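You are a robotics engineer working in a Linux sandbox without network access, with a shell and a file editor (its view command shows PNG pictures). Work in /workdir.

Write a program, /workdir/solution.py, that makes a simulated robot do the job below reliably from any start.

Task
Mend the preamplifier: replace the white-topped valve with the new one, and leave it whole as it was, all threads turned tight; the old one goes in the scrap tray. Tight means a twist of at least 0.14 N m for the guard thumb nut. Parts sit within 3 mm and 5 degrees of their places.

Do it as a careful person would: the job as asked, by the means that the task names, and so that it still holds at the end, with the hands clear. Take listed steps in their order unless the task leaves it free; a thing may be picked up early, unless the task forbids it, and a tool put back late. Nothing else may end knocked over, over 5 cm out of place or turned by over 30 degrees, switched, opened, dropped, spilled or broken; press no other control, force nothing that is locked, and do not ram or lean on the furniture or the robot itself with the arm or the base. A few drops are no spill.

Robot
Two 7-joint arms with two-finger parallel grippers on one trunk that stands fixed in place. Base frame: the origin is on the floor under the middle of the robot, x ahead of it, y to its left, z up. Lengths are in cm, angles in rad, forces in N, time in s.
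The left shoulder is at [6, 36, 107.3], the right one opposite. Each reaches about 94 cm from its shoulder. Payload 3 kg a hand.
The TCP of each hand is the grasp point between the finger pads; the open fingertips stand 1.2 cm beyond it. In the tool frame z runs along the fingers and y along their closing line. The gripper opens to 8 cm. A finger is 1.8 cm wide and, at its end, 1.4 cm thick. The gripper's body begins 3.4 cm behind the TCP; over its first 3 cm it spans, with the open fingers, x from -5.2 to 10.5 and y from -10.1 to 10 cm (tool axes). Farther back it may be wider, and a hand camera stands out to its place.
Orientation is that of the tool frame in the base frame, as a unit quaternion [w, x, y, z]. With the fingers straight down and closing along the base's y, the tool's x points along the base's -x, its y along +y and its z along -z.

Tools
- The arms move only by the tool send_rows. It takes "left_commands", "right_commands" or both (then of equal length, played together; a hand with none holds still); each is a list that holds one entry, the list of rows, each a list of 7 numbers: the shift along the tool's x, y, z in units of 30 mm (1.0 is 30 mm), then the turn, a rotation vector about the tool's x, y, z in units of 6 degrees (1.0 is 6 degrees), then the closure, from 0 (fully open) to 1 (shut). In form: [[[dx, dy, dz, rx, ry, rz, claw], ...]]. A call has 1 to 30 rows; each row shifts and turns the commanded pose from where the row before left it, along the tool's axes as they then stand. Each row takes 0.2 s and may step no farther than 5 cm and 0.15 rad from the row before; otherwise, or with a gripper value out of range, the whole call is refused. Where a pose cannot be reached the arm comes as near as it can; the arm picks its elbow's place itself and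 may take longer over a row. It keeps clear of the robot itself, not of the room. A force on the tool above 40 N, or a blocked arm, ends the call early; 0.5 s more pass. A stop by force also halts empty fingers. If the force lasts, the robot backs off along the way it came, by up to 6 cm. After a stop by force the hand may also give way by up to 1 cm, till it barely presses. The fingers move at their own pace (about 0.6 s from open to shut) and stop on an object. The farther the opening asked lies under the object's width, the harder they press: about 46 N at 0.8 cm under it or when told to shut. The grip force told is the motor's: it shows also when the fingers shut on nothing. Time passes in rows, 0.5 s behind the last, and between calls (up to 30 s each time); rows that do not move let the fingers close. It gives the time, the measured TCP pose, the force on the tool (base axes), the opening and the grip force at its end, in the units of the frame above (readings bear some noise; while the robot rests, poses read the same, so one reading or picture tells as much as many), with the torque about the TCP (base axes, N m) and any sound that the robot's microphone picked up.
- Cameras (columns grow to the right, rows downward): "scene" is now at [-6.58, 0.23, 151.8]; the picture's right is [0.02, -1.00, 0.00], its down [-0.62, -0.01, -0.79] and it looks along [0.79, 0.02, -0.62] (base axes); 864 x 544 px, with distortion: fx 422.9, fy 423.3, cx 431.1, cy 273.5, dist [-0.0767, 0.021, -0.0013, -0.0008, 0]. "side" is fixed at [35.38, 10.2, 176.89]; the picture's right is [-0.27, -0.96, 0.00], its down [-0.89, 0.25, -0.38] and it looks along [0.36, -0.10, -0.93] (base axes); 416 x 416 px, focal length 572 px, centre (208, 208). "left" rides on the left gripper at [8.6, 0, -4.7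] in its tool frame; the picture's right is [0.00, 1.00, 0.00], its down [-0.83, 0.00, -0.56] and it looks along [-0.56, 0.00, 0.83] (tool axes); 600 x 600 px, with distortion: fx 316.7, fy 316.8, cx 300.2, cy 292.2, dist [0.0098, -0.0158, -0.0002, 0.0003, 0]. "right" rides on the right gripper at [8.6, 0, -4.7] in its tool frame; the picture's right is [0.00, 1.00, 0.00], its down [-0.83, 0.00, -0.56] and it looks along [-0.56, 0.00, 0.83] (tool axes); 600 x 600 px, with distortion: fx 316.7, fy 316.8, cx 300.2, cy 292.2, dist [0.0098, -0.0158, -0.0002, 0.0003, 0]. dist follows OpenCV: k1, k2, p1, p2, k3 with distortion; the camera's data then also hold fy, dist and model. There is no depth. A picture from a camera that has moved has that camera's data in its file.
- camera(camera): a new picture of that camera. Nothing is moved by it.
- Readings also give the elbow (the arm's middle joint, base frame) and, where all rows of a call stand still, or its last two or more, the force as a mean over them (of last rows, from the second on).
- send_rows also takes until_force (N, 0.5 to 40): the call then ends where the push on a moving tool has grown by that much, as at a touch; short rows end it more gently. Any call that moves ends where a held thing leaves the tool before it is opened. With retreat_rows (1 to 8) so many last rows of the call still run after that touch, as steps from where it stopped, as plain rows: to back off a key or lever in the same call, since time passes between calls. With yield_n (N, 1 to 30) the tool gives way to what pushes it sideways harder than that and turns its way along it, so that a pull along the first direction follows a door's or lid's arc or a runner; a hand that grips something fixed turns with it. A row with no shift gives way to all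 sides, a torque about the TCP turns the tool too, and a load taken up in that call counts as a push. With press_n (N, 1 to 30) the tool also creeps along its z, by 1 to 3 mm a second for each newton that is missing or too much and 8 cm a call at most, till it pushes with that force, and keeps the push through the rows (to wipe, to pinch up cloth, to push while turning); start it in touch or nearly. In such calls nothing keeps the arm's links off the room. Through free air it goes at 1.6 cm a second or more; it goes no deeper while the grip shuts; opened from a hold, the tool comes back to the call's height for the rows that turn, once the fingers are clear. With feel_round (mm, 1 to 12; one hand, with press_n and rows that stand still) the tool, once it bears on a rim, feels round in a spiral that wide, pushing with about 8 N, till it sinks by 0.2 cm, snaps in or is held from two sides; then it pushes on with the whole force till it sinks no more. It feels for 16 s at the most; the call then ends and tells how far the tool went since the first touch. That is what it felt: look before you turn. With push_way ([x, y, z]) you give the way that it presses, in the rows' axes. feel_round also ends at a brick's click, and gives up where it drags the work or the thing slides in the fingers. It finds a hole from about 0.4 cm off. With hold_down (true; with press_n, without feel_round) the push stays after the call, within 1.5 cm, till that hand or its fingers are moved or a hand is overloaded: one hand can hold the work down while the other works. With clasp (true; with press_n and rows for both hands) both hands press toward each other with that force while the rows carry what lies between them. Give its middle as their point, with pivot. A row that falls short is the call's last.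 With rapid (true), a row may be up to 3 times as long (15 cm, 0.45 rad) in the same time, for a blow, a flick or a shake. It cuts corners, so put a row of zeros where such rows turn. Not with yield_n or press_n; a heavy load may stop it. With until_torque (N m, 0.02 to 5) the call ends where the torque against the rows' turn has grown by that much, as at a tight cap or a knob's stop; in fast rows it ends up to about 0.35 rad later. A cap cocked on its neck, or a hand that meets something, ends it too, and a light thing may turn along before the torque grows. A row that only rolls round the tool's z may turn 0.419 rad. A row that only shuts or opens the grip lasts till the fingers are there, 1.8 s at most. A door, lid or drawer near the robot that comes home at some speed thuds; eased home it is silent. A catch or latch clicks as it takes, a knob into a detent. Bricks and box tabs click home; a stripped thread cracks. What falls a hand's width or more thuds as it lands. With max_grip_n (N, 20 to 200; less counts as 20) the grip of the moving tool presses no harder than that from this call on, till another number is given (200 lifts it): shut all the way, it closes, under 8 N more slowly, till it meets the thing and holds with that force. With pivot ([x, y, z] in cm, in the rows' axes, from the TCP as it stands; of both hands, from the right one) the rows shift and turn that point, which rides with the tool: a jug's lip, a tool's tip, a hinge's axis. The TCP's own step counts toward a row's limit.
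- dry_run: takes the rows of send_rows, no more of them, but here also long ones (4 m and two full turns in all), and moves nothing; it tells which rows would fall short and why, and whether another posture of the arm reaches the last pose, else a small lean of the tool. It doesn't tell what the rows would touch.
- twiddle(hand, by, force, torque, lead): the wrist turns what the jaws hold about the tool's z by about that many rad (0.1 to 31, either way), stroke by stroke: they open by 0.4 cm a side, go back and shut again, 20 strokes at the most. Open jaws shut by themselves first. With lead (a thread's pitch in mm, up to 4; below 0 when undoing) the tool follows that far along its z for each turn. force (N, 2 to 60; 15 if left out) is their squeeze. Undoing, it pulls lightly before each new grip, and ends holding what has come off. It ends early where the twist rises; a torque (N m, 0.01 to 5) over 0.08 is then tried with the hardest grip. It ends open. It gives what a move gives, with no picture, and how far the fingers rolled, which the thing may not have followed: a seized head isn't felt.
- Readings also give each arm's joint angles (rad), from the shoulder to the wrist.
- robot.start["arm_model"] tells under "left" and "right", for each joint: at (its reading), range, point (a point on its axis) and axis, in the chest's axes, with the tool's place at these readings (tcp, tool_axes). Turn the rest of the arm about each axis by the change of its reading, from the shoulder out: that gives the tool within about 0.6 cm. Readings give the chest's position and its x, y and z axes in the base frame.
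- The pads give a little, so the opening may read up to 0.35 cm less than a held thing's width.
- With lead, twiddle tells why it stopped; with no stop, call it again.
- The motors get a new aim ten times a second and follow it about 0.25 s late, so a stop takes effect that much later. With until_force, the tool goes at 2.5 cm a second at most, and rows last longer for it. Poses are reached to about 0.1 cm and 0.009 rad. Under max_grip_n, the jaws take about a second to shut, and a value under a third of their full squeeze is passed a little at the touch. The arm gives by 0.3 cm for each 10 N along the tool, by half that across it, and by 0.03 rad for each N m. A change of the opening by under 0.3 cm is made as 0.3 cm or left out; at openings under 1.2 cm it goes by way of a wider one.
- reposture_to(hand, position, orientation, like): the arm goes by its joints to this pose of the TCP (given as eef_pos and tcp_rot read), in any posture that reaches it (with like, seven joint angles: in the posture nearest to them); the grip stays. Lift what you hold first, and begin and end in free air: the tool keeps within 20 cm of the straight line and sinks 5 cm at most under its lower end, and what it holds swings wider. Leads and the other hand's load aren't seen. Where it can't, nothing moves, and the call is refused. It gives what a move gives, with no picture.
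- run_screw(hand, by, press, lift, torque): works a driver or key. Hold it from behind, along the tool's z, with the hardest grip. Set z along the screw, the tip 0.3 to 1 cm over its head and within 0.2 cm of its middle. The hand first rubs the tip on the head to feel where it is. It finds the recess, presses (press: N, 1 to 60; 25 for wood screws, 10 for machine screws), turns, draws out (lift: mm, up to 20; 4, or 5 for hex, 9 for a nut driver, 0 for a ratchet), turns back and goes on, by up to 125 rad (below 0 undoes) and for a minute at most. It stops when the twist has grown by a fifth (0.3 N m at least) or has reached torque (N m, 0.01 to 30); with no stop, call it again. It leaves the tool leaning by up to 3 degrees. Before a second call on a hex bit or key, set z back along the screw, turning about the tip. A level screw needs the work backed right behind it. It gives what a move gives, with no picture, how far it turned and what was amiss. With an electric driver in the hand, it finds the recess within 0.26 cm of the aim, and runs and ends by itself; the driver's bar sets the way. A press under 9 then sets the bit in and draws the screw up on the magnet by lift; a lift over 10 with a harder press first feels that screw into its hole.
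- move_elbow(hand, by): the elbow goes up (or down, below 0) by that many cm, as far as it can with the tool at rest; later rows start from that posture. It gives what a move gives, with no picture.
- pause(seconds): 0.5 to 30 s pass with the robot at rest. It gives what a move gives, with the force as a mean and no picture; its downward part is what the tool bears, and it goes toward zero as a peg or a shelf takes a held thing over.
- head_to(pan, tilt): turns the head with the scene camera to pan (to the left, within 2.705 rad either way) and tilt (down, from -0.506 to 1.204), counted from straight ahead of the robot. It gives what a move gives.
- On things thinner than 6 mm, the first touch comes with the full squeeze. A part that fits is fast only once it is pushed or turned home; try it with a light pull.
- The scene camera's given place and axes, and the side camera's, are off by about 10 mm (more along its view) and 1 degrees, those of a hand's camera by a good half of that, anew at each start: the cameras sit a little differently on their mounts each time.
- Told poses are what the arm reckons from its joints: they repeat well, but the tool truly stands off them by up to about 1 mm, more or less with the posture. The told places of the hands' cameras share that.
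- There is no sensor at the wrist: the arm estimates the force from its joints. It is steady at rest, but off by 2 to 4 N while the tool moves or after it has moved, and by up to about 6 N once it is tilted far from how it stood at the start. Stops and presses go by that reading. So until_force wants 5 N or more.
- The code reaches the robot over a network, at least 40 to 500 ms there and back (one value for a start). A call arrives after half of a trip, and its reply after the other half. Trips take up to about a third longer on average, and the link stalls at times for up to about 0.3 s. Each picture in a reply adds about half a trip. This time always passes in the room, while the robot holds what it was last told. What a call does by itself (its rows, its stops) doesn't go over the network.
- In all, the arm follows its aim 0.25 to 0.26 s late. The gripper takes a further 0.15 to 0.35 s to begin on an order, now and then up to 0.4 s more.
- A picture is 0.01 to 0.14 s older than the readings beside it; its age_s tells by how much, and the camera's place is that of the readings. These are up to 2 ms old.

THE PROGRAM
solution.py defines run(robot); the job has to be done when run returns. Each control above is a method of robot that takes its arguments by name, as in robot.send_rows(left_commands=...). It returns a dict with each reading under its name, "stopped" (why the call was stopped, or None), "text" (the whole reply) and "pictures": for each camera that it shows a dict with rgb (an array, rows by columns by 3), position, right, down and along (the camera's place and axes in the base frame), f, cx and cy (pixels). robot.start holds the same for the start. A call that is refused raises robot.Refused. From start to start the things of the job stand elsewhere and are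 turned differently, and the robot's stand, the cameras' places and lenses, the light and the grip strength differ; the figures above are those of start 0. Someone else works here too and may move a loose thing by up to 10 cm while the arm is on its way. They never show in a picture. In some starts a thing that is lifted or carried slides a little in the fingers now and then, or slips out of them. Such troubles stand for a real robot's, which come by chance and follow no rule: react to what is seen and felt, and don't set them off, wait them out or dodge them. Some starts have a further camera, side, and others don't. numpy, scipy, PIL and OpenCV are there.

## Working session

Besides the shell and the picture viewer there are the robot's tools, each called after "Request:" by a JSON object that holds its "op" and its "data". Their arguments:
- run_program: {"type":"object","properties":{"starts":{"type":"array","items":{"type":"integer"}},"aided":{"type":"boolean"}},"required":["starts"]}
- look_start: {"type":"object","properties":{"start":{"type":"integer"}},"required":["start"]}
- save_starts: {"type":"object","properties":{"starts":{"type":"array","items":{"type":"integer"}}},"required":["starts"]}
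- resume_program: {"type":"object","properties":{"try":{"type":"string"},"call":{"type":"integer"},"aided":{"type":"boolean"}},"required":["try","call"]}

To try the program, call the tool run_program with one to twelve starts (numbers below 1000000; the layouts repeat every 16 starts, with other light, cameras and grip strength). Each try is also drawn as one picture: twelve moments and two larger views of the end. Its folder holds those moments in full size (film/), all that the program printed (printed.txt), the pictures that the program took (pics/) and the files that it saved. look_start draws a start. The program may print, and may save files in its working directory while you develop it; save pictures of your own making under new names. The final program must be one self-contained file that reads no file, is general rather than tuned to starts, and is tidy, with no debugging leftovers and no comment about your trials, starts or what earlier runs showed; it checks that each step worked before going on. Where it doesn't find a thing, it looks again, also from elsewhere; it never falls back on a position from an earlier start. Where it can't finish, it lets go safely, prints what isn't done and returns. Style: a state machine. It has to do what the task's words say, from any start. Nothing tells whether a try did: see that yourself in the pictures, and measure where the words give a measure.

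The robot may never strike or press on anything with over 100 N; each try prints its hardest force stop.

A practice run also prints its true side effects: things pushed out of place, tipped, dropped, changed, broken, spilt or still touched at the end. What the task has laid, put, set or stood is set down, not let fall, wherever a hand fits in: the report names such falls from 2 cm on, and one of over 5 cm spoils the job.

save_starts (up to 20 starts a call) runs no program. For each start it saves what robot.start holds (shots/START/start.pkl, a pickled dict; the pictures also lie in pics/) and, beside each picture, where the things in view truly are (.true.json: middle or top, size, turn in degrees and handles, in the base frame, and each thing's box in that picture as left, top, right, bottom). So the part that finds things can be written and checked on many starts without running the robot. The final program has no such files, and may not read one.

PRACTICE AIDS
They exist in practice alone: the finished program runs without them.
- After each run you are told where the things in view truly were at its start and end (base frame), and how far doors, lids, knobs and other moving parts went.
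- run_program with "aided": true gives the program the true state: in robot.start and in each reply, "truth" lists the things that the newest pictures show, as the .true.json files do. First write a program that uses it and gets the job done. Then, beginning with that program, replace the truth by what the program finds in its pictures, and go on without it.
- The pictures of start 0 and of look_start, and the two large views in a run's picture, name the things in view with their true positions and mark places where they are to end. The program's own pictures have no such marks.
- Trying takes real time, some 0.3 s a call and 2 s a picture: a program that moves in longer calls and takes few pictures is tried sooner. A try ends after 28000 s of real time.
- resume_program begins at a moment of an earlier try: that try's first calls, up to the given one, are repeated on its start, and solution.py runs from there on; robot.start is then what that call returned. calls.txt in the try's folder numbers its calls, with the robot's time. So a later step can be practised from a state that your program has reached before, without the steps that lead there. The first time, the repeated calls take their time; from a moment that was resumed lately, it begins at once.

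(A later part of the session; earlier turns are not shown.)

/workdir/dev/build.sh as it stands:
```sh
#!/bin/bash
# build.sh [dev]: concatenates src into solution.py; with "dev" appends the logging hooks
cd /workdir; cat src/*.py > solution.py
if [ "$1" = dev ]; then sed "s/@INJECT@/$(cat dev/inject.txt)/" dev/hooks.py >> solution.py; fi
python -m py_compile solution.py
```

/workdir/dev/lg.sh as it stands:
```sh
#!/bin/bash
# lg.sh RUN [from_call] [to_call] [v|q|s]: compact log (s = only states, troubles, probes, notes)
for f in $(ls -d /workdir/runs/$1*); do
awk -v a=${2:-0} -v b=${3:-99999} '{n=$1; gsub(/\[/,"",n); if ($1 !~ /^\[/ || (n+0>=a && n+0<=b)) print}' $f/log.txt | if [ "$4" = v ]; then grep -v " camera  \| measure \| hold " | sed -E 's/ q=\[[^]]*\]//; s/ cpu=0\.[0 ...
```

```bash
cd /workdir; cat src/30_arm.py src/40_room.py | head -c 29500
```

```text
# ---------------------------------------------------------------- the arms

DOWN = pose(R=np.diag([-1.0, 1.0, -1.0]))
MOUNT = frame((8.6, 0, -4.7), (0, 1, 0), (-0.83, 0, -0.56), (-0.56, 0, 0.83))
TOUCH = 6.0


class Trouble(Exception):
    """A step did not work out."""


def swing(A, B):
    """The turn from A to B, split into a tilt of the tool's axis and a spin about it."""
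    a, b = A[:3, 2], B[..., :3, 2]
    tilt = unit(np.cross(a, b)) * np.arccos(np.clip(b @ a, -1, 1))[..., None]
    tipped = rotation(tilt) @ A[:3, :3]
    return tilt, np.arctan2(*[(B[..., :3, 0] * tipped[..., k]).sum(-1) for k in (1, 0)])


def path(A, B, via=(), laps=0, cm=3.5, degrees=7.0):
    """Poses in small steps from A (left out) to B. A via point is a place and the share of the turn made there."""
    tilt, spin = swing(A, B)
    spin += 2 * np.pi * laps
    angle, legs = np.degrees(np.hypot(np.linalg.norm(tilt), spin)), []
    for (p, s), (q, t) in itertools.pairwise([(A[:3, 3], 0), *via, (B[:3, 3], 1)]):
        n = int(max(1, np.ceil(np.linalg.norm(q - p) / cm), np.ceil((t - s) * angle / degrees)))
        u = np.r_[np.arange(1, n + 1) / n, 1][:, None]
        share = s + (t - s) * u
        legs.append(pose(p + (q - p) * u, rotation(share * tilt) @ A[:3, :3] @ rotation(share * spin * EZ)))
    return legs


class Chain:
    """The kinematics of one arm, from the robot's own model of it; it works on many postures at once."""

    def __init__(self, model, chest):
        self.rest = np.array(model["at"])
        self.low, self.high = np.array(model["range"]).T
        self.points, self.axes = carry(chest, model["point"]), unit(np.array(model["axis"]) @ chest[:3, :3].T)
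        self.tool = chest @ frame(model["tcp"], *model["tool_axes"])
        bent = np.tile(self.rest, (100, 1))
        bent[:, 3] = np.linspace(self.low[3], self.high[3], 100)
        self.low[3] = bent[np.linalg.norm(self.forward(bent)[1][:, 5] - self.points[0], axis=1).argmax(), 3] + 0.1

    def spin_range(self, q):
        """How far the last joint lets the tool spin about its axis from a posture, either way."""
        return np.sort((np.array([self.low[6], self.high[6]]) - q[6]) * np.sign(self.axes[6] @ self.tool[:3, 2]))

    def forward(self, q):
        """The tool's pose, and a point and the direction of each joint's axis."""
        turns, R, t = rotation(self.axes * (q - self.rest)[..., None]), np.eye(3), 0.0
        points, axes = np.empty((*q.shape, 3)), np.empty((*q.shape, 3))
        for k in range(7):
            points[:, k], axes[:, k] = R @ self.points[k] + t, R @ self.axes[k]
            R = R @ turns[:, k]
            t = points[:, k] - R @ self.points[k]
        return pose(t, R) @ self.tool, points, axes

    @staticmethod
    def jacobian(T, points, axes):
        return np.concatenate([np.cross(axes, T[:, None, :3, 3] - points) / 30, axes], 2)

    def step(self, q, goals):
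        """The postures near q at the goals, their room (rad) to the joints' ends, and points from elbow to wrist."""
        for _ in range(4):
            T, points, axes = self.forward(q)
            miss = np.hstack([(goals[:, :3, 3] - T[:, :3, 3]) / 30, np.cross(T[:, :3, :3], goals[:, :3, :3], axis=1).sum(2) / 2])
            if np.abs(miss).max() < 2e-3:
                break
            J = self.jacobian(T, points, axes)
            change = (J @ np.linalg.solve(J.swapaxes(1, 2) @ J + 1e-4 * np.eye(6), miss[..., None]))[..., 0]
            q = np.clip(q + change / np.maximum(1, np.abs(change).max(1, keepdims=True) / 0.6), self.low, self.high)
        room = np.where(np.abs(miss).max(1) < 0.01, np.minimum(q - self.low, self.high - q).min(1), -1.0)
        return q, room, np.linspace(points[:, 3], points[:, 5], 4, axis=1)

    def elbow_up(self, q):
        """The postures with the tool where it is and the elbow as high as it goes."""
        goals = self.forward(q)[0]
        for _ in range(8):
            T, points, axes = self.forward(q)
            idle = np.linalg.svd(self.jacobian(T, points, axes))[0][..., -1]
            rise = (idle[:, :3] * np.cross(axes[:, :3], points[:, 3:4] - points[:, :3])[..., 2]).sum(1, keepdims=True)
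            q = self.step(q + idle * np.clip(rise / 8, -0.4, 0.4), goals)[0]
        return q


class Arm:
    """One arm with its hand and camera."""

    def __init__(self, robot, name, readings):
        self.robot, self.name, self.readings, self.camera = robot, name, readings, Camera()
        self.chain = Chain(readings["arm_model"][name], frame(readings["chest position"], *readings["chest axes"]))
        self.shoulder, self.side = self.chain.points[0], 1 if name == "left" else -1
        self.elbow_room = abs(self.shoulder[1]) + 9
        self.home = pose(self.shoulder + (42, 0, 11)) @ DOWN
        self.home_joints = self.trace(path(self.chain.tool, self.home)[0], self.chain.rest)[0]
        self.claw = 0.0 if self.gap > 7.8 else 1.0

    def reading(self, what):
        return np.array(self.readings[f"{self.name}_{what}"], float)

    @property
    def pose(self):
        w, x, y, z = self.reading("tcp_rot")
        return pose(self.reading("eef_pos"), Rotation.from_quat([x, y, z, w]).as_matrix())

    @property
    def gap(self):
        return float(self.reading("finger_gap"))

    @property
    def down(self):
        """The way that weight pulls along the finger pads, in the tool frame."""
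        return unit(self.pose[2, :3] * (-1, 0, -1))

    @property
    def side_room(self):
        """How far out to its side the hand may go."""
        return self.elbow_room + 16

    @property
    def body(self):
        return HAND + finger_shapes(self.gap), self.pose

    def stretch(self, poses):
        """How far the wrist is from the shoulder at each pose."""
        return np.linalg.norm(poses[:, :3, 3] - 21 * poses[:, :3, 2] - self.shoulder, axis=1)

    def trace(self, poses, q):
        """Foresees a way through the poses. Gives the last posture, the joints' room and the forearm at each pose,
        and the rows before which the elbow must be raised to keep it from swinging out too far."""
        q, rooms, forearms, halts = q[None], [], [], []
        limit = max(self.elbow_room, self.side * self.chain.forward(q)[1][0, 3, 1] + 0.3)
        for k, T in enumerate(poses):
            ahead = self.chain.step(q, T[None])
            if self.side * ahead[2][0, 0, 1] > limit:
                ahead = self.chain.step(self.chain.elbow_up(q), T[None])
                halts.append(k)
            q, room, forearm = ahead
            rooms.append(room[0] if self.side * forearm[0, 0, 1] < limit else -1.0)
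            forearms.append(forearm[0])
        return q[0], np.array(rooms), np.array(forearms), halts

    def reach(self, goals, lift):
        """For each goal the joints' room there and `lift` above it, coming from home, and the forearm there."""
        above = raised(goals, lift)
        tilt, spin = swing(self.home, goals)
        least = self.chain.spin_range(self.home_joints).mean() - np.pi
        spin = (spin - least) % (2 * np.pi) + least
        q = np.tile(self.home_joints, (len(goals), 1))
        for u in np.arange(1, 9) / 8:
            q, room, forearm = self.chain.step(q, pose(self.home[:3, 3] * (1 - u) + above[:, :3, 3] * u,
                                                 rotation(u * tilt) @ self.home[:3, :3] @ rotation(u * spin[:, None] * EZ)))
        out = self.side * forearm[:, 0, 1] > self.elbow_room - 2
        if out.any():
            q[out] = self.chain.elbow_up(q[out])
        q, below, forearm = self.chain.step(q, goals)
        below[self.side * forearm[:, 0, 1] > self.elbow_room - 1] = -1.0
        return np.minimum(room, below), forearm

    def call(self, tool, **arguments):
        reply = getattr(self.robot, tool)(**arguments)
        self.readings.update(reply)
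        return reply

    def picture(self):
        return View(self.call("camera", camera=self.name)["pictures"][self.name], self.camera, self.pose, self.gap)

    def play(self, poses, **options):
        """One row for each pose, from where the hand is. Tells why it stopped early, or None."""
        steps = [inv(A) @ B for A, B in itertools.pairwise([self.pose, *poses])]
        rows = [[*(S[:3, 3] / 3).tolist(), *(np.degrees(rotvec(S)) / 6).tolist(), self.claw] for S in steps]
        for first in range(0, len(rows), 30):
            stopped = self.call("send_rows", **{f"{self.name}_commands": [rows[first:first + 30]]}, **options)["stopped"]
            if stopped:
                return stopped
        return None

    def follow(self, poses):
        """Goes through the poses in free air."""
        while len(poses):
            halts = self.trace(poses[:30], self.reading("joint angles"))[3]
            if 0 in halts:
                self.call("move_elbow", hand=self.name, by=25)
                halts = self.trace(poses[:30], self.reading("joint angles"))[3]
            count = min(halts, default=30)
            stopped = self.play(poses[:count]) if count else "its elbow has no room"
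            if stopped:
                raise Trouble(f"the {self.name} arm was stopped: {stopped}")
            poses = poses[count:]

    def move(self, goal, cm=2.0):
        """A short straight move through free air."""
        stopped = self.play(path(self.pose, goal, cm=cm)[0])
        if stopped:
            raise Trouble(f"the {self.name} arm was stopped: {stopped}")

    def settle(self, goal, within=0.12):
        """A straight move, repeated for what is left of it sideways."""
        for _ in range(3):
            miss = goal[:3, 3] - self.pose[:3, 3]
            if np.linalg.norm(miss * (1, 1, 0.4)) < within and apart(self.pose, goal)[1] < 0.9:
                break
            self.move(goal)

    def feel(self, goal, cm=0.2):
        """A slow straight move that ends at a touch. Tells whether it was stopped."""
        return bool(self.play(path(self.pose, goal, cm=cm, degrees=2)[0], until_force=TOUCH))

    def creep(self, goal, cm=0.5):
        """A slow straight move that must not meet anything."""
        for _ in range(5):
            before = self.pose
            if not self.feel(goal, cm) or apart(self.pose, goal)[0] < 0.15:
                return
            if apart(before, self.pose)[0] < 0.15:
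                break
            cm = 0.2
        raise Trouble(f"the {self.name} hand met something on its way")

    def press(self, force, rows, slide=np.zeros(3), **options):
        """Pushes straight down for a while, and may slide along meanwhile."""
        poses = pose(np.linspace(slide / rows, slide, rows)) @ self.pose
        self.play(poses, press_n=force, push_way=(-self.pose[2, :3]).tolist(), **options)

    def twiddle(self, **arguments):
        reply = self.call("twiddle", hand=self.name, **arguments)
        self.claw = 1.0 if self.reading("grip_force") > 5 else 1 - self.gap / 8.0
        return reply

    def jaws(self, gap):
        self.claw = float(np.clip(1 - gap / 8.0, 0, 1))
        self.play([self.pose])


# ---------------------------------------------------------------- the bench and the free air above it

ROOMY = 2.2


def thin_out(P, size):
    """One point for each occupied cell, and how many fell in it."""
    _, cell, counts = np.unique(np.floor(P / size).astype(int) @ (1, 2000, 4000000), return_inverse=True, return_counts=True)
    return np.column_stack([np.bincount(cell, P[:, k]) for k in range(3)]) / counts[:, None], counts


def without_specks(P, link=2.0, least=25):
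    """The points that belong to a cluster of some size."""
    pairs = KDTree(P).query_pairs(link, output_type="ndarray")
    cluster = connected_components(coo_matrix((np.ones(len(pairs)), pairs.T), (len(P),) * 2), directed=False)[1]
    return P[np.bincount(cluster)[cluster] >= least]


def extent(values):
    """Where values that lie densely begin and end; short dense runs don't count."""
    cell = (np.floor(values) - np.floor(values.min())).astype(int)
    counts = np.bincount(cell)
    dense = np.flatnonzero(binary_opening(counts > 0.45 * np.percentile(counts, 80), np.ones(7)))
    if not len(dense):
        raise Trouble("the bench is not in sight")
    return [np.median(values[cell == k]) for k in dense[[0, -1]]]


def gaps(groups, poses, P):
    """For each pose, the least distance from the points to each group of shapes there (6 at the most)."""
    least = np.full((len(groups), len(poses)), 6.0)
    corners = [carry(T, skin(shapes, 9))[..., None].astype(np.float32) for shapes, T in groups]
    bounds = [(Q.min(0) - 3, Q.max(0) + 3) for Q in corners]
    P = P.astype(np.float32)
    for first in range(0, len(poses) if len(P) else 0, 40):
        T = poses[first:first + 40].astype(np.float32)
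        near = P[((P > T[:, :3, 3].min(0) - 30) & (P < T[:, :3, 3].max(0) + 30)).all(1)]
        local = T[:, :3, :3].swapaxes(1, 2) @ (near.T - T[:, :3, 3:])
        for row, body, (lo, hi) in zip(least, groups, bounds):
            which, point = np.nonzero(((local > lo) & (local < hi)).all(1))
            np.minimum.at(row, first + which, distance([body], local[which, :, point]))
    return least


class Room:
    """What stands where: the bench, the job's parts, and everything else as a cloud of points."""

    def __init__(self, arms, parts):
        self.arms, self.parts = arms, parts
        self.height, self.corners, self.wood, self.clutter = 0.0, None, np.zeros((0, 3)), np.zeros((0, 3))
        self.whim, self.dice = 0.0, np.random.default_rng(0)

    def load(self, arm):
        return next((part for part in self.parts if part.parent is arm), None)

    def burden(self, arm):
        """The shapes of the hand's load and their pose in the hand, or None."""
        part = self.load(arm)
        return part and (part.kind.shapes, part.local)

    def bodies(self, but=()):
        """The parts that are known to stand somewhere."""
        return [part.body for part in self.parts if part.known and part.parent not in self.arms and part not in but]

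    def chart(self, pairs, views, height=None):
        """Learns the bench and what stands on it from stereo pairs; the views weed out points in thin air.

        Tall things may reach out of the pictures, so they are taken to be taller than they look.
        """
        P, counts = thin_out(np.vstack([stereo(*pair) for pair in pairs]), 1.0)
        P = P[(counts > 2) & (P[:, 2] > 45) & (P[:, 2] < 130)]
        if len(P) < 500:
            raise Trouble("the bench is not in sight")
        if height is None:
            levels = np.arange(45, 115, 0.25)
            height = levels[np.argmax([(np.abs(P[:, 2] - z) < 0.6).sum() for z in levels])]
        flat = thin_out(P[np.abs(P[:, 2] - height) < 1.0] * (1, 1, 0), 1.0)[0] + height * EZ
        front = extent(flat[:, 0])[0]
        right, left = extent(flat[flat[:, 0] < front + 14, 1])
        self.height, self.corners = height, np.array([(front, right), (np.percentile(flat[:, 0], 99), left)])
        self.wood = flat[self.inset(flat) > 0]
        for arm in self.arms:
            arm.elbow_room = max(abs(arm.shoulder[1]) + 9, (arm.side * self.corners[:, 1]).max() - 9.5)
        P = P[P[:, 2] > height + 1.6]
        P = P[distance(self.bodies(), P) > 2.0]
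        for view in views:
            view.sort_colours(self.wood, self.bodies())
            bare = view.tint("wood", P, lambda image: cv2.erode(image, np.ones((7, 7), np.uint8))) > 0.8
            P = P[~(view.shows(P) & bare)]
        P = without_specks(P) if len(P) else P
        tall = thin_out(P[P[:, 2] > height + 12], 2.0)[0]
        self.clutter = np.vstack([P, *(tall + more * EZ for more in (3, 6, 9))])

    def inset(self, P):
        """How far inside the bench's edges the points lie."""
        return np.minimum(P[..., :2] - self.corners[0], self.corners[1] - P[..., :2]).min(-1)

    def places(self, step, margin=0.0):
        """Places on the bench that are not out of reach."""
        P = lattice(*[np.arange(lo + margin, hi - margin, step) for lo, hi in self.corners.T], [self.height])
        return P[np.min([np.linalg.norm(P - arm.shoulder, axis=1) for arm in self.arms], 0) < 91]

    def vacant(self, places):
        """Which of the places have nothing tall standing on them."""
        tall = self.clutter[np.abs(self.clutter[:, 2] - self.height - 7.5) < 2.5]
        return KDTree(tall[:, :2]).query_ball_point(places[:, :2], 2.0, return_length=True) < 5

    def ledges(self, but):
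        """Places on the flat tops of the parts."""
        tops = [carry(T, lattice(*[np.arange(lo + 0.25, hi, 0.5) for lo, hi in zip(s.lo[:2], s.hi)], [s.hi[2]]))
                for shapes, T in self.bodies(but) for s in shapes if isinstance(s, Box) and T[2, 2] > 0.9]
        return np.vstack([np.zeros((0, 3)), *tops])

    def obstacles(self, arm, spare=()):
        skins = [carry(part.pose, part.kind.skin) for part in self.parts
                 if part.placed and part.parent is not arm and part not in spare]
        hands = [carry(other.pose, np.vstack([HAND_SKIN, skin(finger_shapes(other.gap), 1.0)]))
                 for other in self.arms if other is not arm and other not in spare]
        return np.vstack([self.clutter, *skins, *hands])

    def clearance(self, arm, poses, gap, load=None, spare=()):
        """How far the hand, its fingers and its load (shapes, pose in the hand) keep from everything, at each pose."""
        groups = [(HAND, np.eye(4)), (finger_shapes(gap), np.eye(4))] + ([load] if load else [])
        least = gaps(groups, poses, self.obstacles(arm, spare))
        for row, (shapes, T) in zip(least, groups):
            P = poses[:, :3, :3] @ carry(T, skin(shapes, 3)).T + poses[:, :3, 3:]
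            row[:] = np.minimum(row, np.minimum(P[:, 2] - self.height, arm.side_room - arm.side * P[:, 1]).min(1))
        return least

    def forearm_room(self, arm, forearms):
        P = self.obstacles(arm, self.arms)
        near = KDTree(P).query(forearms, distance_upper_bound=12)[0] if len(P) else np.inf
        return np.minimum(near, forearms[..., 2] - self.height).min(1) - 7.0

    def ease(self, arm, poses, gap, lift, spare=(), joint_room=0.45):
        """Rates poses that the hand comes down to from `lift` above: up to 3 where all is roomy, -inf where it can't.

        `whim` blurs the ratings, so that a step that keeps failing is tried in other ways.
        """
        poses, rating = np.array(poses), np.full(len(poses), -np.inf)
        near = np.flatnonzero(arm.stretch(poses) < 81)
        free = np.full((2, len(near)), 6.0)
        for up in np.linspace(0, lift, 3 if lift else 1):
            free = np.minimum(free, self.clearance(arm, raised(poses[near], up), gap, spare=spare))
            good = (free[0] > 0.4) & (free[1] > 0.05)
            near, free = near[good], free[:, good]
        if len(near):
            room, forearms = arm.reach(poses[near], lift)
            merit = 1.5 * np.minimum(free[0] / 2.5, 1) + 0.5 * np.minimum(free[1], 1) + np.minimum(room / joint_room, 1)
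            rating[near] = np.where((room > 0.13) & (self.forearm_room(arm, forearms) > 0.5), merit, -np.inf)
        return rating + self.whim * self.dice.uniform(-1, 1, len(rating))

    def escape(self, arm, T):
        """The small shifts that lead from a tight pose to where there is room, beginning with the pose itself."""
        steps, poses = unit(lattice((0, -1, 1), (0, -1, 1), (0, 1))), [T]
        for _ in range(9):
            trials = pose(steps) @ poses[-1]
            free = np.minimum(self.clearance(arm, trials, arm.gap, self.burden(arm)), ROOMY + 0.3)
            best = (free.min(0) + 0.3 * free.sum(0) + 0.1 * steps[:, 2] - 1.5 * np.maximum(0, arm.stretch(trials) - 78.5)).argmax()
            if free[:, 0].min() > ROOMY or best == 0:
                break
            poses.append(trials[best])
        return poses

    def wriggle(self, arm):
        """Small shifts and turns that give the hand and the joints more room."""
        dice, load = np.random.default_rng(0), self.burden(arm)
        poses, q = [arm.pose], arm.reading("joint angles")
        for _ in range(14):
            trials = poses[-1] @ twist(dice.uniform(-1, 1, (150, 6)) * np.repeat((1.0, 0.06), 3) * np.sign(np.arange(150))[:, None])
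            postures, room, forearms = arm.chain.step(np.tile(q, (150, 1)), trials)
            free = np.minimum(self.clearance(arm, trials, arm.gap, load), 4)
            merit = (free.min(0) + 0.3 * free.sum(0) + 12 * np.minimum(room, 0.5) + 0.1 * trials[:, 2, 3]
                     + np.minimum(self.forearm_room(arm, forearms), 3) + np.minimum(arm.elbow_room - 3 - arm.side * forearms[:, 0, 1], 0))
            best = np.where((free >= np.minimum(free[:, :1], 1.0)).all(0), merit, -np.inf).argmax()
            poses, q = [*poses, trials[best]], postures[best]
        return poses[1:]


class Trip:
    """The ways from where a hand is to a goal. Each is given by its via points and the full turns that it adds."""

    def __init__(self, room, arm, goal):
        self.room, self.arm, self.load = room, arm, room.burden(arm)
        self.things = KDTree(np.vstack([room.clutter[room.clutter[:, 2] < room.height + 8], arm.shoulder])[:, :2])
        (*self.way_out, self.start), (*self.way_in, self.goal) = (room.escape(arm, T) for T in (arm.pose, goal))
        self.ends = room.clearance(arm, np.array([self.start, self.goal]), arm.gap, self.load)

    def detours(self):
        a, b, spin = self.start[:3, 3], self.goal[:3, 3], swing(self.start, self.goal)[1]
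        least, most = self.arm.chain.spin_range(self.arm.reading("joint angles"))
        laps = [n for n in (-1, 0, 1) if least - 1.2 < spin + 2 * np.pi * n < most + 1.2]
        vias = [[]]
        for up, back in itertools.product((0, 3, 7, 12, 18, 26), (0, -6, 5, 12, 22)):
            c, d = (np.r_[p[:2] + back * unit(self.arm.shoulder[:2] - p[:2]), min(max(a[2], b[2]) + up, 126)] for p in (a, b))
            vias += [[(c, 0), (d, 1)], [(c, 0), (c, 1), (d, 1)], [(c, 0), (d, 0), (d, 1)], [((c + d) / 2, 0.5)]]
            if back > 0:
                vias.append([(a + 4 * EZ, 0), (c, 0), (d, 1), (b + 4 * EZ, 1)])
        return list(itertools.product(vias, laps))

    def legs(self, way):
        return path(self.start, self.goal, *way)

    def cost(self, way):
        """The length of a way. With a load, each step counts by how far that could fall, and how near to the bench's
        edge or to other things."""
        poses = np.concatenate([self.start[None], *self.legs(way)])
        if not self.load:
            return len(poses)
        part = self.room.load(self.arm)
        P = poses[:, :3, :3] @ carry(part.local, part.kind.skin.mean(0)) + poses[:, :3, 3]
        steps = np.linalg.norm(np.diff(poses[:, :3] * (10, 10, 10, 1), axis=0), axis=(1, 2)) + 0.3
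        height, inset = np.abs(P[:, 2] - self.room.height), self.room.inset(P)
        near = lambda far: np.exp(-far / (1.5 + height / 5))
        risk = (0.03 + (height / (25 if part.kind is VALVE else 34)) ** 4 + near(inset) + np.maximum(1 - inset / 4, 0)
                + 0.6 * near(self.things.query(P[:, :2])[0]))
        return steps @ (risk[1:] + risk[:-1])

    def margin(self, way):
        """The least room along a way. Next to a tight end, as much as there is at that end counts as plenty."""
        legs = self.legs(way)
        free = self.room.clearance(self.arm, np.concatenate(legs), self.arm.gap, self.load)
        for end, leg in zip(self.ends.T, (free[:, :len(legs[0])], free[:, -len(legs[-1]):])):
            leg[leg >= end[:, None] - 0.25] = np.inf
        return free.min()

    def poses(self, way):
        return [*self.way_out, self.start, *np.concatenate(self.legs(way)), *self.way_in[::-1]][1:]

    def suits_arm(self, way):
        _, room, forearms, _ = self.arm.trace(self.poses(way), self.arm.reading("joint angles"))
        least = np.where(np.arange(len(room)) < 8, np.clip(room[0] - 0.02, 0, 0.07), 0.07)
        return (room >= least).all() and self.room.forearm_room(self.arm, forearms).min() > 0

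    def improve(self, way, wanted):
        """Adds, moves and merges via points for as long as that lowers the cost and keeps the wanted room."""
        dice, (via, laps), cost = self.room.dice, way, self.cost(way)
        for scatter in np.geomspace(6, 1, 400):
            points = np.array([np.r_[p, share] for p, share in [(self.start[:3, 3], 0), *via, (self.goal[:3, 3], 1)]])
            first = dice.integers(len(via) + 1)
            last = min(first + dice.choice((1, 2, 2, 3)), len(via) + 1)
            near = first + 1 if last - first == 2 and dice.uniform() < 0.7 else dice.uniform(first, last)
            new = [np.interp(near, range(len(points)), column) for column in points.T] + dice.normal(0, scatter, 4) * (0.7, 0.7, 1, 0.03)
            trial = [*via[:first], (new[:3], np.clip(new[3], *points[[first, last], 3])), *via[last - 1:]], laps
            if self.cost(trial) < 0.995 * cost and self.margin(trial) >= wanted and self.suits_arm(trial):
                via, cost = trial[0], self.cost(trial)
        return via, laps

    def plan(self):
        """The poses of the best way on which the arm stays clear of things and of its joints' ends, or None."""
        ways, margins = sorted(self.detours(), key=self.cost), {}
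        for wanted, (k, way) in itertools.product((ROOMY, 1.0), enumerate(ways)):
            if k not in margins:
                margins[k] = self.margin(way)
            if margins[k] >= wanted:
                if self.suits_arm(way):
                    return self.poses(self.improve(way, min(margins[k], ROOMY)) if self.load else way)
                margins[k] = -np.inf
        return None
```

```bash
cd /workdir; export OMP_NUM_THREADS=1; cat dev/plan.py | head -60; cat dev/off.py; ./dev/build.sh dev
```

```text
"""kinematic rehearsal of the whole job: plan.py LAYOUTS [seed] [v]"""
exec(open("/workdir/dev/off.py").read())
import time, io, contextlib, traceback
J = [None]; NOTE = []; V = "v" in sys.argv; T_ = [0.0]; RNG = [np.random.default_rng(0)]
def play(self, poses, **o):
    j = J[0]; poses = list(poses)
    keep, self.elbow_room = self.elbow_room, self.elbow_room + 3
    q, room, fore, halts = self.trace(poses, self.reading("joint angles"))
    self.elbow_room = keep
    if halts: NOTE.append('ELBOWOUT')
    if room.min() < 0.02: NOTE.append(f"JOINT {self.name} {room.min():.2f} {q} at {poses[-1][:3, 3]}")
    load = j.room.load(self)
    c = j.room.clearance(self, np.array(poses), self.gap)[0].min()
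    if c < 0.25: NOTE.append(f"CLOSE {self.name} {c:.2f} at {poses[-1][:3, 3]}")
    put(self, poses[-1], q); T_[0] += 0.2 * len(poses) + 0.7
    self.readings["text"] = "snap"
    if V: print("   ", self.name, len(poses), poses[-1][:3, 3], f"yaw {heading(-poses[-1][:3, 0]):.0f} lean {between(poses[-1][:3, 2], -EZ):.0f} room {room.min():.2f} clear {c:.1f}")
Arm.play = play
def call(self, tool, **k):
    if tool == "reposture_to": put(self, self.home, self.home_joints); NOTE.append("repost")
    if tool == "move_elbow": put(self, self.pose, self.chain.elbow_up(self.reading("joint angles")[None])[0]); NOTE.append("elb")
    return {"text": "come off torque asked", "stopped": "x" if tool == "twiddle" else None}
Arm.call = call
def jaws(self, gap):
    self.claw = float(np.clip(1 - gap / 8, 0, 1)); self.readings[f"{self.name}_finger_gap"] = gap or W[0]
Arm.jaws = jaws; W = [2.0]
_c = Worker.close_on
def close_on(self, arm, part, grip): W[0] = grip.width; _c(self, arm, part, grip)
Worker.close_on = close_on
def feel(self, goal, cm=0.2):
    load = J[0].room.load(self)
    if cm <= 0.2 and load: goal = raised(goal, 0.55)
    self.play(path(self.pose, goal, cm=cm)[0]); return False
Arm.feel = feel
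class Blind:
    tints = {"wood": None}
    def shows(s, P, b=()): return np.zeros(len(P), bool)
Worker.look = lambda s, arm: Blind()
Worker.review = lambda s, arm, wanted=None, view=None: Blind()
Worker.seek = lambda s, *a: True
Job.tray_is_filled = lambda s: True
Job.proves_tight = lambda s, arm: True
Worker.check_hold = lambda s, arm, view=None: None
Worker.take_stock = lambda s, *a: None
Worker.measure = lambda s, views, part, *a, **k: (part.pose, 0.7)
def find_stripe(s, arm):
    for yaw in (0, 75, -75, -135, 130):
        if s.gaze(arm, carry(s.new.pose, (0, 0, 3)), yaw, 17) is None: NOTE.append(f"nogaze{yaw}")
    if not getattr(s, "rolled", 0): s.new.pose = s.new.pose @ turn(EZ, RNG[0].uniform(0, 360)); s.rolled = 1
    return True
Job.find_stripe = find_stripe
_v = Worker.vantage
def vantage(s, arm, part):
    r = _v(s, arm, part); T = arm.pose
    if apart(r, T)[0] > 0.1: NOTE.append(f"V{part.name[0]}{(r[:3, 3] - T[:3, 3]).round().astype(int).tolist()}".replace(" ", ""))
    return r
Worker.vantage = vantage
_w = Room.wriggle
Room.wriggle = lambda s, arm: (NOTE.append("WRIGGLE"), _w(s, arm))[1]
if hasattr(Job, "inspect"): Job.inspect = lambda s: State.DONE
"""offline harness: exec sources + hooks' restore with a fake robot"""
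import glob, pickle, os, sys
_src = "".join(open(f).read() for f in sorted(glob.glob("/workdir/src/*.py")))
exec(compile(_src, "/tmp/_src.py", "exec")); open("/tmp/_src.py", "w").write(_src)
np.set_printoptions(suppress=True, precision=2, linewidth=200)
KINDS = {**{k: v for k, v in globals().items() if isinstance(v, Kind)}, **{f"PROPPED{i}_{n}": k for i, ks in enumerate(PROPPED.values()) for n, k in enumerate(ks)}}
GRIPS_ = lambda: {f"{k}": v for k, v in globals().items() if isinstance(v, Grip)}
_h = open("/workdir/dev/hooks.py").read()
exec(_h[_h.index("def restore("):_h.index("def run(robot)")])
class Fake:
    class Refused(Exception): pass
    def __init__(s, n): s.start = pickle.load(open(f"/workdir/shots/{n % 16}/start.pkl", "rb"))
def load(path, n=None):
    n = int(path.split("start")[1].split("/")[0]) if n is None else n
    j = restore(Fake(n), pickle.load(open(path, "rb")))
    for a in j.arms: put(a, a.home, a.home_joints)
    return j
def put(a, T, q):
    x, y, z, w = Rotation.from_matrix(T[:3, :3]).as_quat()
    a.readings.update({f"{a.name}_eef_pos": T[:3, 3], f"{a.name}_tcp_rot": [w, x, y, z], f"{a.name}_joint angles": q})
def why(j, arm, poses, gap, lift, spare=()):
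    poses = np.array(poses)
    d = np.linalg.norm(poses[:, :3, 3] - 21 * poses[:, :3, 2] - arm.shoulder, axis=1)
    hand, fingers = j.room.clearance(arm, poses, gap, spare=spare)
    up = j.room.clearance(arm, raised(poses, lift), gap, spare=spare)[0]
    room, fore = arm.reach(poses, lift)
    print(np.column_stack([d, hand, fingers, up, room, j.room.forearm_room(arm, fore)]))
def top(j, out="/tmp/top.png", extra=()):
    im = np.full((900, 1500, 3), 255, np.uint8); f = lambda P: np.stack([750 - P[:, 1] * 10, 900 - (P[:, 0] - 35) * 10], 1).astype(int)
    for u, v in f(j.room.wood): cv2.circle(im, (u, v), 2, (200, 220, 235), -1)
    cv2.rectangle(im, *f(j.room.corners).tolist(), (0, 0, 0))
    for (u, v), z in sorted(zip(f(j.room.clutter).tolist(), j.room.clutter[:, 2]), key=lambda t: -t[1]): cv2.circle(im, (u, v), 2, (int(min(255, (z - 80) * 8)), 0, int(max(0, 255 - (z - 80) * 8))), -1)
    for p in [p for p in j.room.parts if p.placed]:
        for u, v in f(carry(p.pose, p.kind.skin)): cv2.circle(im, (u, v), 1, (0, 150, 0), -1)
    for P in extra:
        for u, v in f(P): cv2.circle(im, (u, v), 1, (255, 160, 0), -1)
    cv2.imwrite(out, im)
def at(run, call, masked=True):
    """job and view at a picture of a run"""
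    path = glob.glob(f"/workdir/runs/{run}*/view_{call:04d}.pkl")[0]; d = pickle.load(open(path, "rb")); j = load(path)
    j.arms[0].readings.update(d["readings"]); arm = j.arms[d["arm"] == "right"]
    v = View({**d["pic"], "rgb": cv2.imdecode(d["pic"]["rgb"], 1)}, arm.camera, arm.pose, arm.gap)
    v.masks.append(j.other(arm).body)
    if masked: v.masks += [p.body for p in j.room.parts if p.parent in j.arms]
    if j.room.corners is not None: v.sort_colours(j.room.wood, j.room.bodies())
    return j, arm, v
def calls(run): return sorted(int(f[-8:-4]) for f in glob.glob(f"/workdir/runs/{run}*/view_*.pkl"))
exec(open("/workdir/dev/ds.py").read())
def logged(run, call):
    """job at the last state dump up to a call, arms as the log has them"""
    import re
    d = glob.glob(f"/workdir/runs/{run}*")[0]
    f = max((f for f in glob.glob(d + "/state_*") + glob.glob(d + "/view_*") if int(f[-8:-4]) <= call), key=lambda f: (int(f[-8:-4]), "state" in f)); j = load(f)
    for l in open(d + "/log.txt"):
        m = re.match(r"\[(\d+) \d+s\]     ([lr]) .* p=\[(.*?)\].* gap=(\S+) q=\[(.*?)\]", l)
        if m and int(m[1]) <= call:
            a = j.arms[m[2] == "r"]; q = np.array(m[5].split(), float); T = a.chain.forward(q[None])[0][0]; T[:3, 3] = np.array(m[3].split(), float)
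            put(a, T, q); a.readings[f"{a.name}_finger_gap"] = float(m[4])
    return j
```

```bash
cd /workdir; export OMP_NUM_THREADS=1; (timeout 500 python dev/mclay.py "[0,3,6,9]" 8 > /tmp/ml1.txt 2>&1 &) ; timeout 500 python dev/mclay.py "[1,5,10,13]" 8 > /tmp/ml2.txt 2>&1; sleep 20; cat /tmp/ml1.txt /tmp/ml2.txt
```

```text
0 4 drag [  4.7 -11.3   1.6] yaw -155 holder [-0.5 16.9] d 0.9 [-4.94  0.75  0.  ] gap 1.4 lean 44 13s
0 5 drag [ 4.  10.5  1.6] yaw 2 holder [ 4.4 16.9] d 0.9 [1.65 1.13 0.  ] gap 1.4 lean 19 14s
9 7 NONE [ 7.8 11.5  1.6] yaw -25 holder [ 2.2 17.9] d 1.5 11s
Counter({'aslant': 22, 'direct': 7, 'drag': 2, 'NONE': 1})
5 3 drag [ 7.8 15.   1.6] yaw 73 holder [ 2.5 16.3] d 0.6 [-0.45 -1.95  0.  ] gap 1.4 lean 18 15s
10 1 drag [  6.7 -15.9   1.6] yaw -74 holder [-1.7 14.4] d 1.9 [-4.5  -2.17  0.  ] gap 1.4 lean 18 14s
10 5 NONE [ 5.7 11.5  1.6] yaw -20 holder [ 6.4 18.9] d 1.4 11s
Counter({'aslant': 24, 'direct': 5, 'drag': 2, 'NONE': 1})
```

```bash
cd /workdir; export OMP_NUM_THREADS=1; cat dev/sub.py; cat dev/resume.txt; cat dev/hooks.py; ./dev/lg.sh 041_start102 34 75 | cut -c1-220
```

```text
def sub(p, a, b, n=1):
    p = "/workdir/src/" + [f for f in __import__("os").listdir("/workdir/src") if f.startswith(str(p))][0] if "/" not in str(p) else p
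    s = open(p).read(); assert s.count(a) >= 1, (p, a); open(p, "w").write(s.replace(a, b) if n == 0 else s.replace(a, b, n))
def span(p, a, b, new):
    p = "/workdir/src/" + [f for f in __import__("os").listdir("/workdir/src") if f.startswith(str(p))][0] if "/" not in str(p) else p
    s = open(p).read(); i = s.index(a); k = s.index(b, i) if b else len(s); open(p, "w").write(s[:i] + new + s[k:])
030_start48 192 x_topple.py
030_start54 34


# ======== dev hooks: logging against the truth, state dumps for resuming
import os, pickle, time, traceback, glob, json
np.set_printoptions(suppress=True, precision=2, linewidth=200)
_log = open("log.txt", "w", buffering=1)
_J, _N, _CPU = [None], [0], [time.process_time()]
TRUE = {"guard plate": ("guard plate", .49), "shield": ("valve shield", 4.33), "left nut": ("guard thumb nut", .75), "right nut": ("guard thumb nut", .75),
        "new valve": ("valve", 4.1), "old valve": ("white-topped valve", 4.1), "holder": ("valve holder", 1.), "scrap tray": ("scrap tray", 1.2)}
def log(*a):
    t = _J[0].arms[0].readings["time_s"] if _J[0] else 0
    print(f"[{_N[0]} {t:.0f}s]", *a, file=_log)
def terr(part, T=None, frame_=None):
    if part.name not in TRUE: return ""
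    name, z = TRUE[part.name]; T = part.pose if T is None else T; c = carry(T, (0, 0, z))
    ts = [t for t in _J[0].arms[0].readings.get("truth", []) if t["name"] == name and "centre" in t]
    if not ts: return ""
    t = min(ts, key=lambda t: np.linalg.norm(t["centre"] - c)); e = c - t["centre"]
    return f"ERR {e if frame_ is None else e @ frame_[:3, :3]} yaw {heading(T[:3, 0]):.1f}/{t['yaw']} tilt {between(T[:3, 2], EZ):.1f}/{t['tilt']}"
def wrap_(cls, name, after=None, before=None):
    f = getattr(cls, name)
    def g(self, *a, **k):
        if before: before(self, *a, **k)
        r = f(self, *a, **k)
        if after: after(self, r, *a, **k)
        return r
    setattr(cls, name, g)
def _call(self, r, tool, **k):
    _N[0] += 1
    extra = [l[:200] for l in r["text"].split("\n") if l.strip() and not l.startswith(("stops so far", "left_", "right_", "chest", "head", "time_s", "truth", "left joints", "right joints"))]
    if tool == "camera": extra = []
    if tool == "twiddle" or "until_torque" in k: extra.append(f"STOPPED={r['stopped']}")
    extra = [e.split("; the commanded")[0].replace("the force on the tool changed by as much as was asked", "TOUCH").replace(f" ({self.name} hand)", "") for e in extra]
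    if any(w in e for e in extra for w in ("leant", "blocked", "heard", "left the tool")): log("  NOTE", *extra)
    opts = {a: b for a, b in k.items() if not a.endswith("commands") and a not in ("hand", "camera", "position", "orientation", "like")}
    rows = k.get(self.name + "_commands", [[]])[0]
    cpu = time.process_time() - _CPU[0]; _CPU[0] += cpu
    log(f"    {self.name[0]} {tool} {len(rows) or ''} {opts or ''} p={self.pose[:3, 3]} yaw={heading(-self.pose[:3, 0]):.1f} lean={between(self.pose[:3, 2], -EZ):.1f} F={self.reading('ft_force')} Mz={self.reading('moment')[2]:.2f} gap={self.gap} q={self.reading('joint angles')} cpu={cpu:.1f}", *extra)
wrap_(Arm, "call", _call)
def _pre(s, poses, **o): s._pred = s.trace(poses, s.reading("joint angles"))[0] if len(poses) > 7 and not o else None
def _post(s, r, poses, **o):
    if s._pred is not None and not r:
        q = s.reading("joint angles"); e = s.chain.forward(np.array([q, s._pred]))[1][:, 3, 1]
        if np.abs(q - s._pred).max() > 0.25 or abs(e[0] - e[1]) > 2 or s.side * e[0] > s.elbow_room + 1: log(f"  PRED {s.name} dq={q - s._pred} elbow {e} room {s.elbow_room:.0f}")
wrap_(Arm, "play", _post, _pre)
wrap_(Worker, "measure", lambda s, r, views, part, *a, **k: log(f"  measure {part.name} sup={r[1]:.2f} d={r[0][:3, 3] - part.pose[:3, 3]} at {r[0][:3, 3]} {heading(r[0][:3, 0]):.2f}", terr(part, r[0])))
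wrap_(Worker, "confirm", lambda s, r, views, part, *a, **k: r is False and log(f"  NOT CONFIRMED {part.name}"))
wrap_(Worker, "seek", lambda s, r, views, part, *a, **k: log(f"  seek {part.name} {r}", *(([k for k, v in KINDS.items() if v is part.kind][0], part.pose[:3, 3], terr(part)) if r else ())))
wrap_(Worker, "slide", lambda s, r, arm, part, view: log(f"  {'SLIDE' if r.any() else 'hold'} {part.name} move={r} belief", terr(part, None, arm.pose)))
wrap_(Worker, "sink", lambda s, r, part, goal, w: log(f"  sink {part.name} {r} off={(part.pose[:3, 3] - goal[:3, 3])} yaw={heading((inv(goal) @ part.pose)[:3, 0]):.2f}"))
wrap_(Worker, "vantage", lambda s, r, arm, part: apart(r, arm.pose)[0] > 0.1 and log(f"  vantage {part.name} {(r[:3, 3] - arm.pose[:3, 3])}"))
wrap_(Room, "wriggle", lambda s, r, arm: log(f"  WRIGGLE {arm.name} {apart(arm.pose, r[-1])}"))
wrap_(Arm, "press", lambda s, r, force, rows, *a, **o: o and log(f"  felt round {s.readings['text'].split('first touch: ')[-1][:22].split(chr(10))[0]}"))
wrap_(Worker, "choose", lambda s, r, part, *a, **k: log(f"  choose {part.name}", r and (r[0].name, r[1].pose[:3, 3], r[1].pose[:3, 2])))
wrap_(Worker, "let_go", before=lambda s, part, parent, T, lift: log(f"  let go {part.name} {part.pose[:3, 3]}", None if T is None else T[:3, 3]))
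wrap_(Job, "calibrate", lambda s, r, views, sp: log(f"  calibrated n={len(views)} amp {s.amp.pose[:3, 3]} {heading(s.amp.pose[:3, 0]):.2f} fix {views[0].camera.fix[:3, 3]} {np.degrees(rotvec(views[0].camera.fix))}", terr(s.shield)))
wrap_(Job, "find_stripe", lambda s, r, arm: log(f"  stripe {r}", terr(s.new)))
wrap_(Job, "recover", before=lambda s, state, trouble: log(f"TROUBLE {state.name}: {trouble}"))
_fit = fit
def fit(views, bodies, about, spread, *a, **k):
    r = _fit(views, bodies, about, spread, *a, **k)
    if _state[0] is State.INSPECT and tuple(spread) == (0.1, 0.1, 0.3, 0, 0, 0): log(f"  inspect sup={r[1]:.2f} move={r[0][:3, 3]}")
    return r
wrap_(Job, "find_amp", lambda s, r: log(f"  found amp {s.amp.pose[:3, 3]}"))
wrap_(Job, "proves_tight", lambda s, r, arm: log(f"  proves_tight {r}"))
wrap_(Job, "tray_is_filled", lambda s, r: log(f"  tray filled {r}"))
wrap_(Worker, "look_below", lambda s, r, part, seats: log(f"  look_below {part.name} -> {part.parent and part.parent.name}", [(t["centre"], t["yaw"], t["tilt"]) for t in s.arms[0].readings.get("truth", []) if t["name"] == TRUE[part.name][0]]))
_stripe = stripe
def stripe(view, T, others):
    r = _stripe(view, T, others); log(f"  stripe? cam yaw {heading(-view.hand[:3, 0]):.0f}", r[0] and f"{wrap(r[0] + heading(T[:3, 0]) - 180):.1f} facing {r[1]:.2f}"); return r
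KINDS = {**{k: v for k, v in globals().items() if isinstance(v, Kind)}, **{f"PROPPED{i}_{n}": k for i, ks in enumerate(PROPPED.values()) for n, k in enumerate(ks)}}
GRIPS_ = lambda: {f"{k}": v for k, v in globals().items() if isinstance(v, Grip)}
def dump(s, state, **more):
    ref = lambda p: None if p is None else p.name
    parts = [s.amp, s.tray, s.holder, s.new, s.old, s.shield, s.plate, *s.nuts]
    d = dict(state=state, parts={p.name: (ref(p.parent), p.local, p.lost, [k for k, v in KINDS.items() if v is p.kind][0], p in s.room.parts, p in s.fast, p.dropped) for p in parts},
             room=(s.room.height, s.room.corners, s.room.wood, s.room.clutter), cams=[(a.camera.fix, a.camera.wood, a.claw) for a in s.arms], model=s.arms[0].readings["arm_model"],
             grips={p.name: tuple(g) for p, g in s.grips.items()}, call=_N[0])
    if more: d.update(more); d["room"] = (*d["room"][:2], d["room"][2].astype(np.float32), d["room"][3].astype(np.float32))
    pickle.dump(d, open(f"{'view' if more else 'state'}_{_N[0]:04d}.pkl", "wb"))
def _pic(arm, v):
    p = dict(arm.readings["pictures"][arm.name]); p["rgb"] = cv2.imencode(".png", np.ascontiguousarray(p["rgb"]))[1]
    dump(_J[0], "", pic=p, arm=arm.name, readings={k: v for k, v in arm.readings.items() if k != "pictures"})
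wrap_(Arm, "picture", _pic)
for st in list(State)[:-1]:
    wrap_(Job, st.name.lower(), before=lambda s, st=st: (log(f"STATE {st.name}"), dump(s, st.name)))
_INJ = @INJECT@; _done = set(); _follow = Arm.follow; _state = [None]; _rng = np.random.default_rng(int(time.time() * 1000) % 2**31)
def follow(s, poses):
    part = _J[0].room.load(s)
    if part and (_state[0], part.name) not in _done and len(poses) > 6:
        _done.add((_state[0], part.name))
        if _rng.random() < _INJ.get(part.name.split()[-1], 0):
            k = int(_rng.integers(1, len(poses) - 3)); _follow(s, poses[:k])
            s.claw = 1 - (s.gap + 1.2) / 8; s.play(poses[k:k + 3]); log(f"INJECT drop {part.name} near {part.middle - _J[0].amp.pose[:3, 3]}"); s.jaws(0)
            raise Trouble("injected drop")
    _follow(s, poses)
Arm.follow = follow
for st in list(State)[:-1]:
    wrap_(Job, st.name.lower(), before=lambda s, st=st: _state.__setitem__(0, st))
wrap_(Worker, "drag", before=lambda s, part, *a: log(f"  DRAG {part.name} at {part.middle - s.amp.pose[:3, 3]}"))
class Gone(BaseException): pass
def _gone(s, r, part, seats):
    for t in s.arms[0].readings.get("truth", []):
        if t["name"] == TRUE[part.name][0] and t.get("centre", [0, 0, 99])[2] < 70: log("GONE", t["name"], t["centre"]); raise Gone
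wrap_(Worker, "look_below", _gone)
wrap_(Worker, "rate_seat", lambda s, r, views, part, seat: log(f"  seat {part.name} {seat.local[:3, 3]} {r[0]:.2f}"))
def restore(robot, d):
    j = Job(robot); parts = {p.name: p for p in j.room.parts}; things = {**parts, **{a.name: a for a in j.arms}, None: None}
    for n, (parent, local, lost, kind, there, tight, *dropped) in d["parts"].items():
        p = parts[n]; p.parent, p.local, p.lost, p.kind = things[parent], local, lost, KINDS[kind]
        if not there: j.room.parts.remove(p)
        if tight: j.fast.add(p)
        p.dropped = any(dropped)
    j.room.height, j.room.corners, j.room.wood, j.room.clutter = d["room"]
    for arm in j.arms if j.room.corners is not None else (): arm.elbow_room = max(abs(arm.shoulder[1]) + 9, (arm.side * j.room.corners[:, 1]).max() - 9.5)
    for a, c in zip(j.arms, d["cams"]): a.camera.fix, a.camera.wood, a.claw = c
    j.grips = {parts[n]: next((v for v in GRIPS_().values() if np.allclose(v.pose, g[0])), Grip(*g)) for n, g in d["grips"].items()}
    return j
def run(robot):
    try:
        if "arm_model" not in robot.start or robot.start["time_s"] > 1:
            for line in open("/workdir/dev/resume.txt").read().strip().split("\n"):
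                run_, call, *code = line.split(" ", 2); folder = glob.glob(f"/workdir/runs/{run_}*")[0]
                when = [float(l.split()[1]) for l in open(folder + "/calls.txt") if l.split()[0] == call][0]
                if abs(when - robot.start["time_s"]) < 0.11: break
            d = pickle.load(open(f"{folder}/state_{int(call):04d}.pkl", "rb"))
            robot.start["arm_model"] = d["model"]; _N[0] = d["call"]
            _J[0] = j = restore(robot, d)
            if code: exec(open("/workdir/dev/" + code[0]).read(), {**globals(), "j": j})
            j.run(State[d["state"]])
        else:
            _J[0] = Job(robot); _J[0].run()
    except Gone: print("GONE")
    except Exception:
        traceback.print_exc(file=_log); raise
[34 52s] calibrated n=7 amp [71.02 10.08 79.99] -0.06 fix [ 0.25 0.03 -1.22] [-0.61 -0.14 -0.4 ] 
[34 52s] calibrated n=7 amp [71.02 10.08 79.97] -0.04 fix [ 0.24 0.01 -1.19] [-0.63 -0.12 -0.41] 
[34 52s] calibrated n=9 amp [71.04 10.02 79.97] 0.16 fix [-0.02 0.82 -1.05] [-0.14 -0.05 -0.09] 
[34 52s] measure preamplifier sup=0.77 d=[-0.01 -0.02 0. ] 
[34 52s] seek scrap tray True TRAY [ 83.86 -18.54 79.97] 
[34 52s] seek holder True HOLDER [73.02 26.3 79.97] 
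[34 52s] seek new valve True VALVE [67.92 21.64 81.69] 
[34 52s] STATE STAND_VALVE
[34 52s] choose new valve None
[34 52s] choose new valve None
[34 52s] choose new valve None
[34 52s] choose new valve None
[34 52s] DRAG new valve at [ 0.46 10.53 1.56]
[38 74s] measure holder sup=0.86 d=[-0.01 -0. 0. ] 
[38 74s] measure new valve sup=0.59 d=[-0.08 -0.01 0. ] 
[46 87s] TROUBLE STAND_VALVE: the new valve had to be drawn out
[51 94s] measure preamplifier sup=0.81 d=[-0.02 0.06 0. ] 
[51 94s] measure scrap tray sup=0.78 d=[0.09 0.01 0. ] 
[51 94s] measure holder sup=0.91 d=[ 0.01 -0.01 0. ] 
[51 94s] seek new valve True VALVE [68.46 22.03 81.69] 
[51 94s] STATE STAND_VALVE
[51 94s] choose new valve None
[51 94s] choose new valve None
[51 94s] choose new valve None
[51 94s] choose new valve None
[51 94s] DRAG new valve at [ 0.91 10.58 1.56]
[55 108s] measure holder sup=0.74 d=[-0.04 0.01 0. ] 
[55 108s] measure new valve sup=0.63 d=[-0.07 -0.03 -0. ] 
[64 122s] TROUBLE STAND_VALVE: the new valve had to be drawn out
[69 129s] measure preamplifier sup=0.78 d=[-0.01 -0.02 0. ] 
[69 129s] measure scrap tray sup=0.79 d=[-0.01 -0.02 -0. ] 
[69 129s] measure holder sup=0.94 d=[ 0.01 -0.02 0. ] 
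[69 129s] seek new valve True VALVE [68.25 21.36 81.69] 
[69 129s] STATE STAND_VALVE
[69 129s] choose new valve None
[69 129s] choose new valve None
[69 129s] choose new valve None
[69 129s] choose new valve None
[69 129s] DRAG new valve at [ 0.86 10.36 1.56]
[73 146s] measure holder sup=0.83 d=[0.03 0.01 0. ] 
[73 146s] measure new valve sup=0.74 d=[ 0.01 -0.06 0. ] 
```

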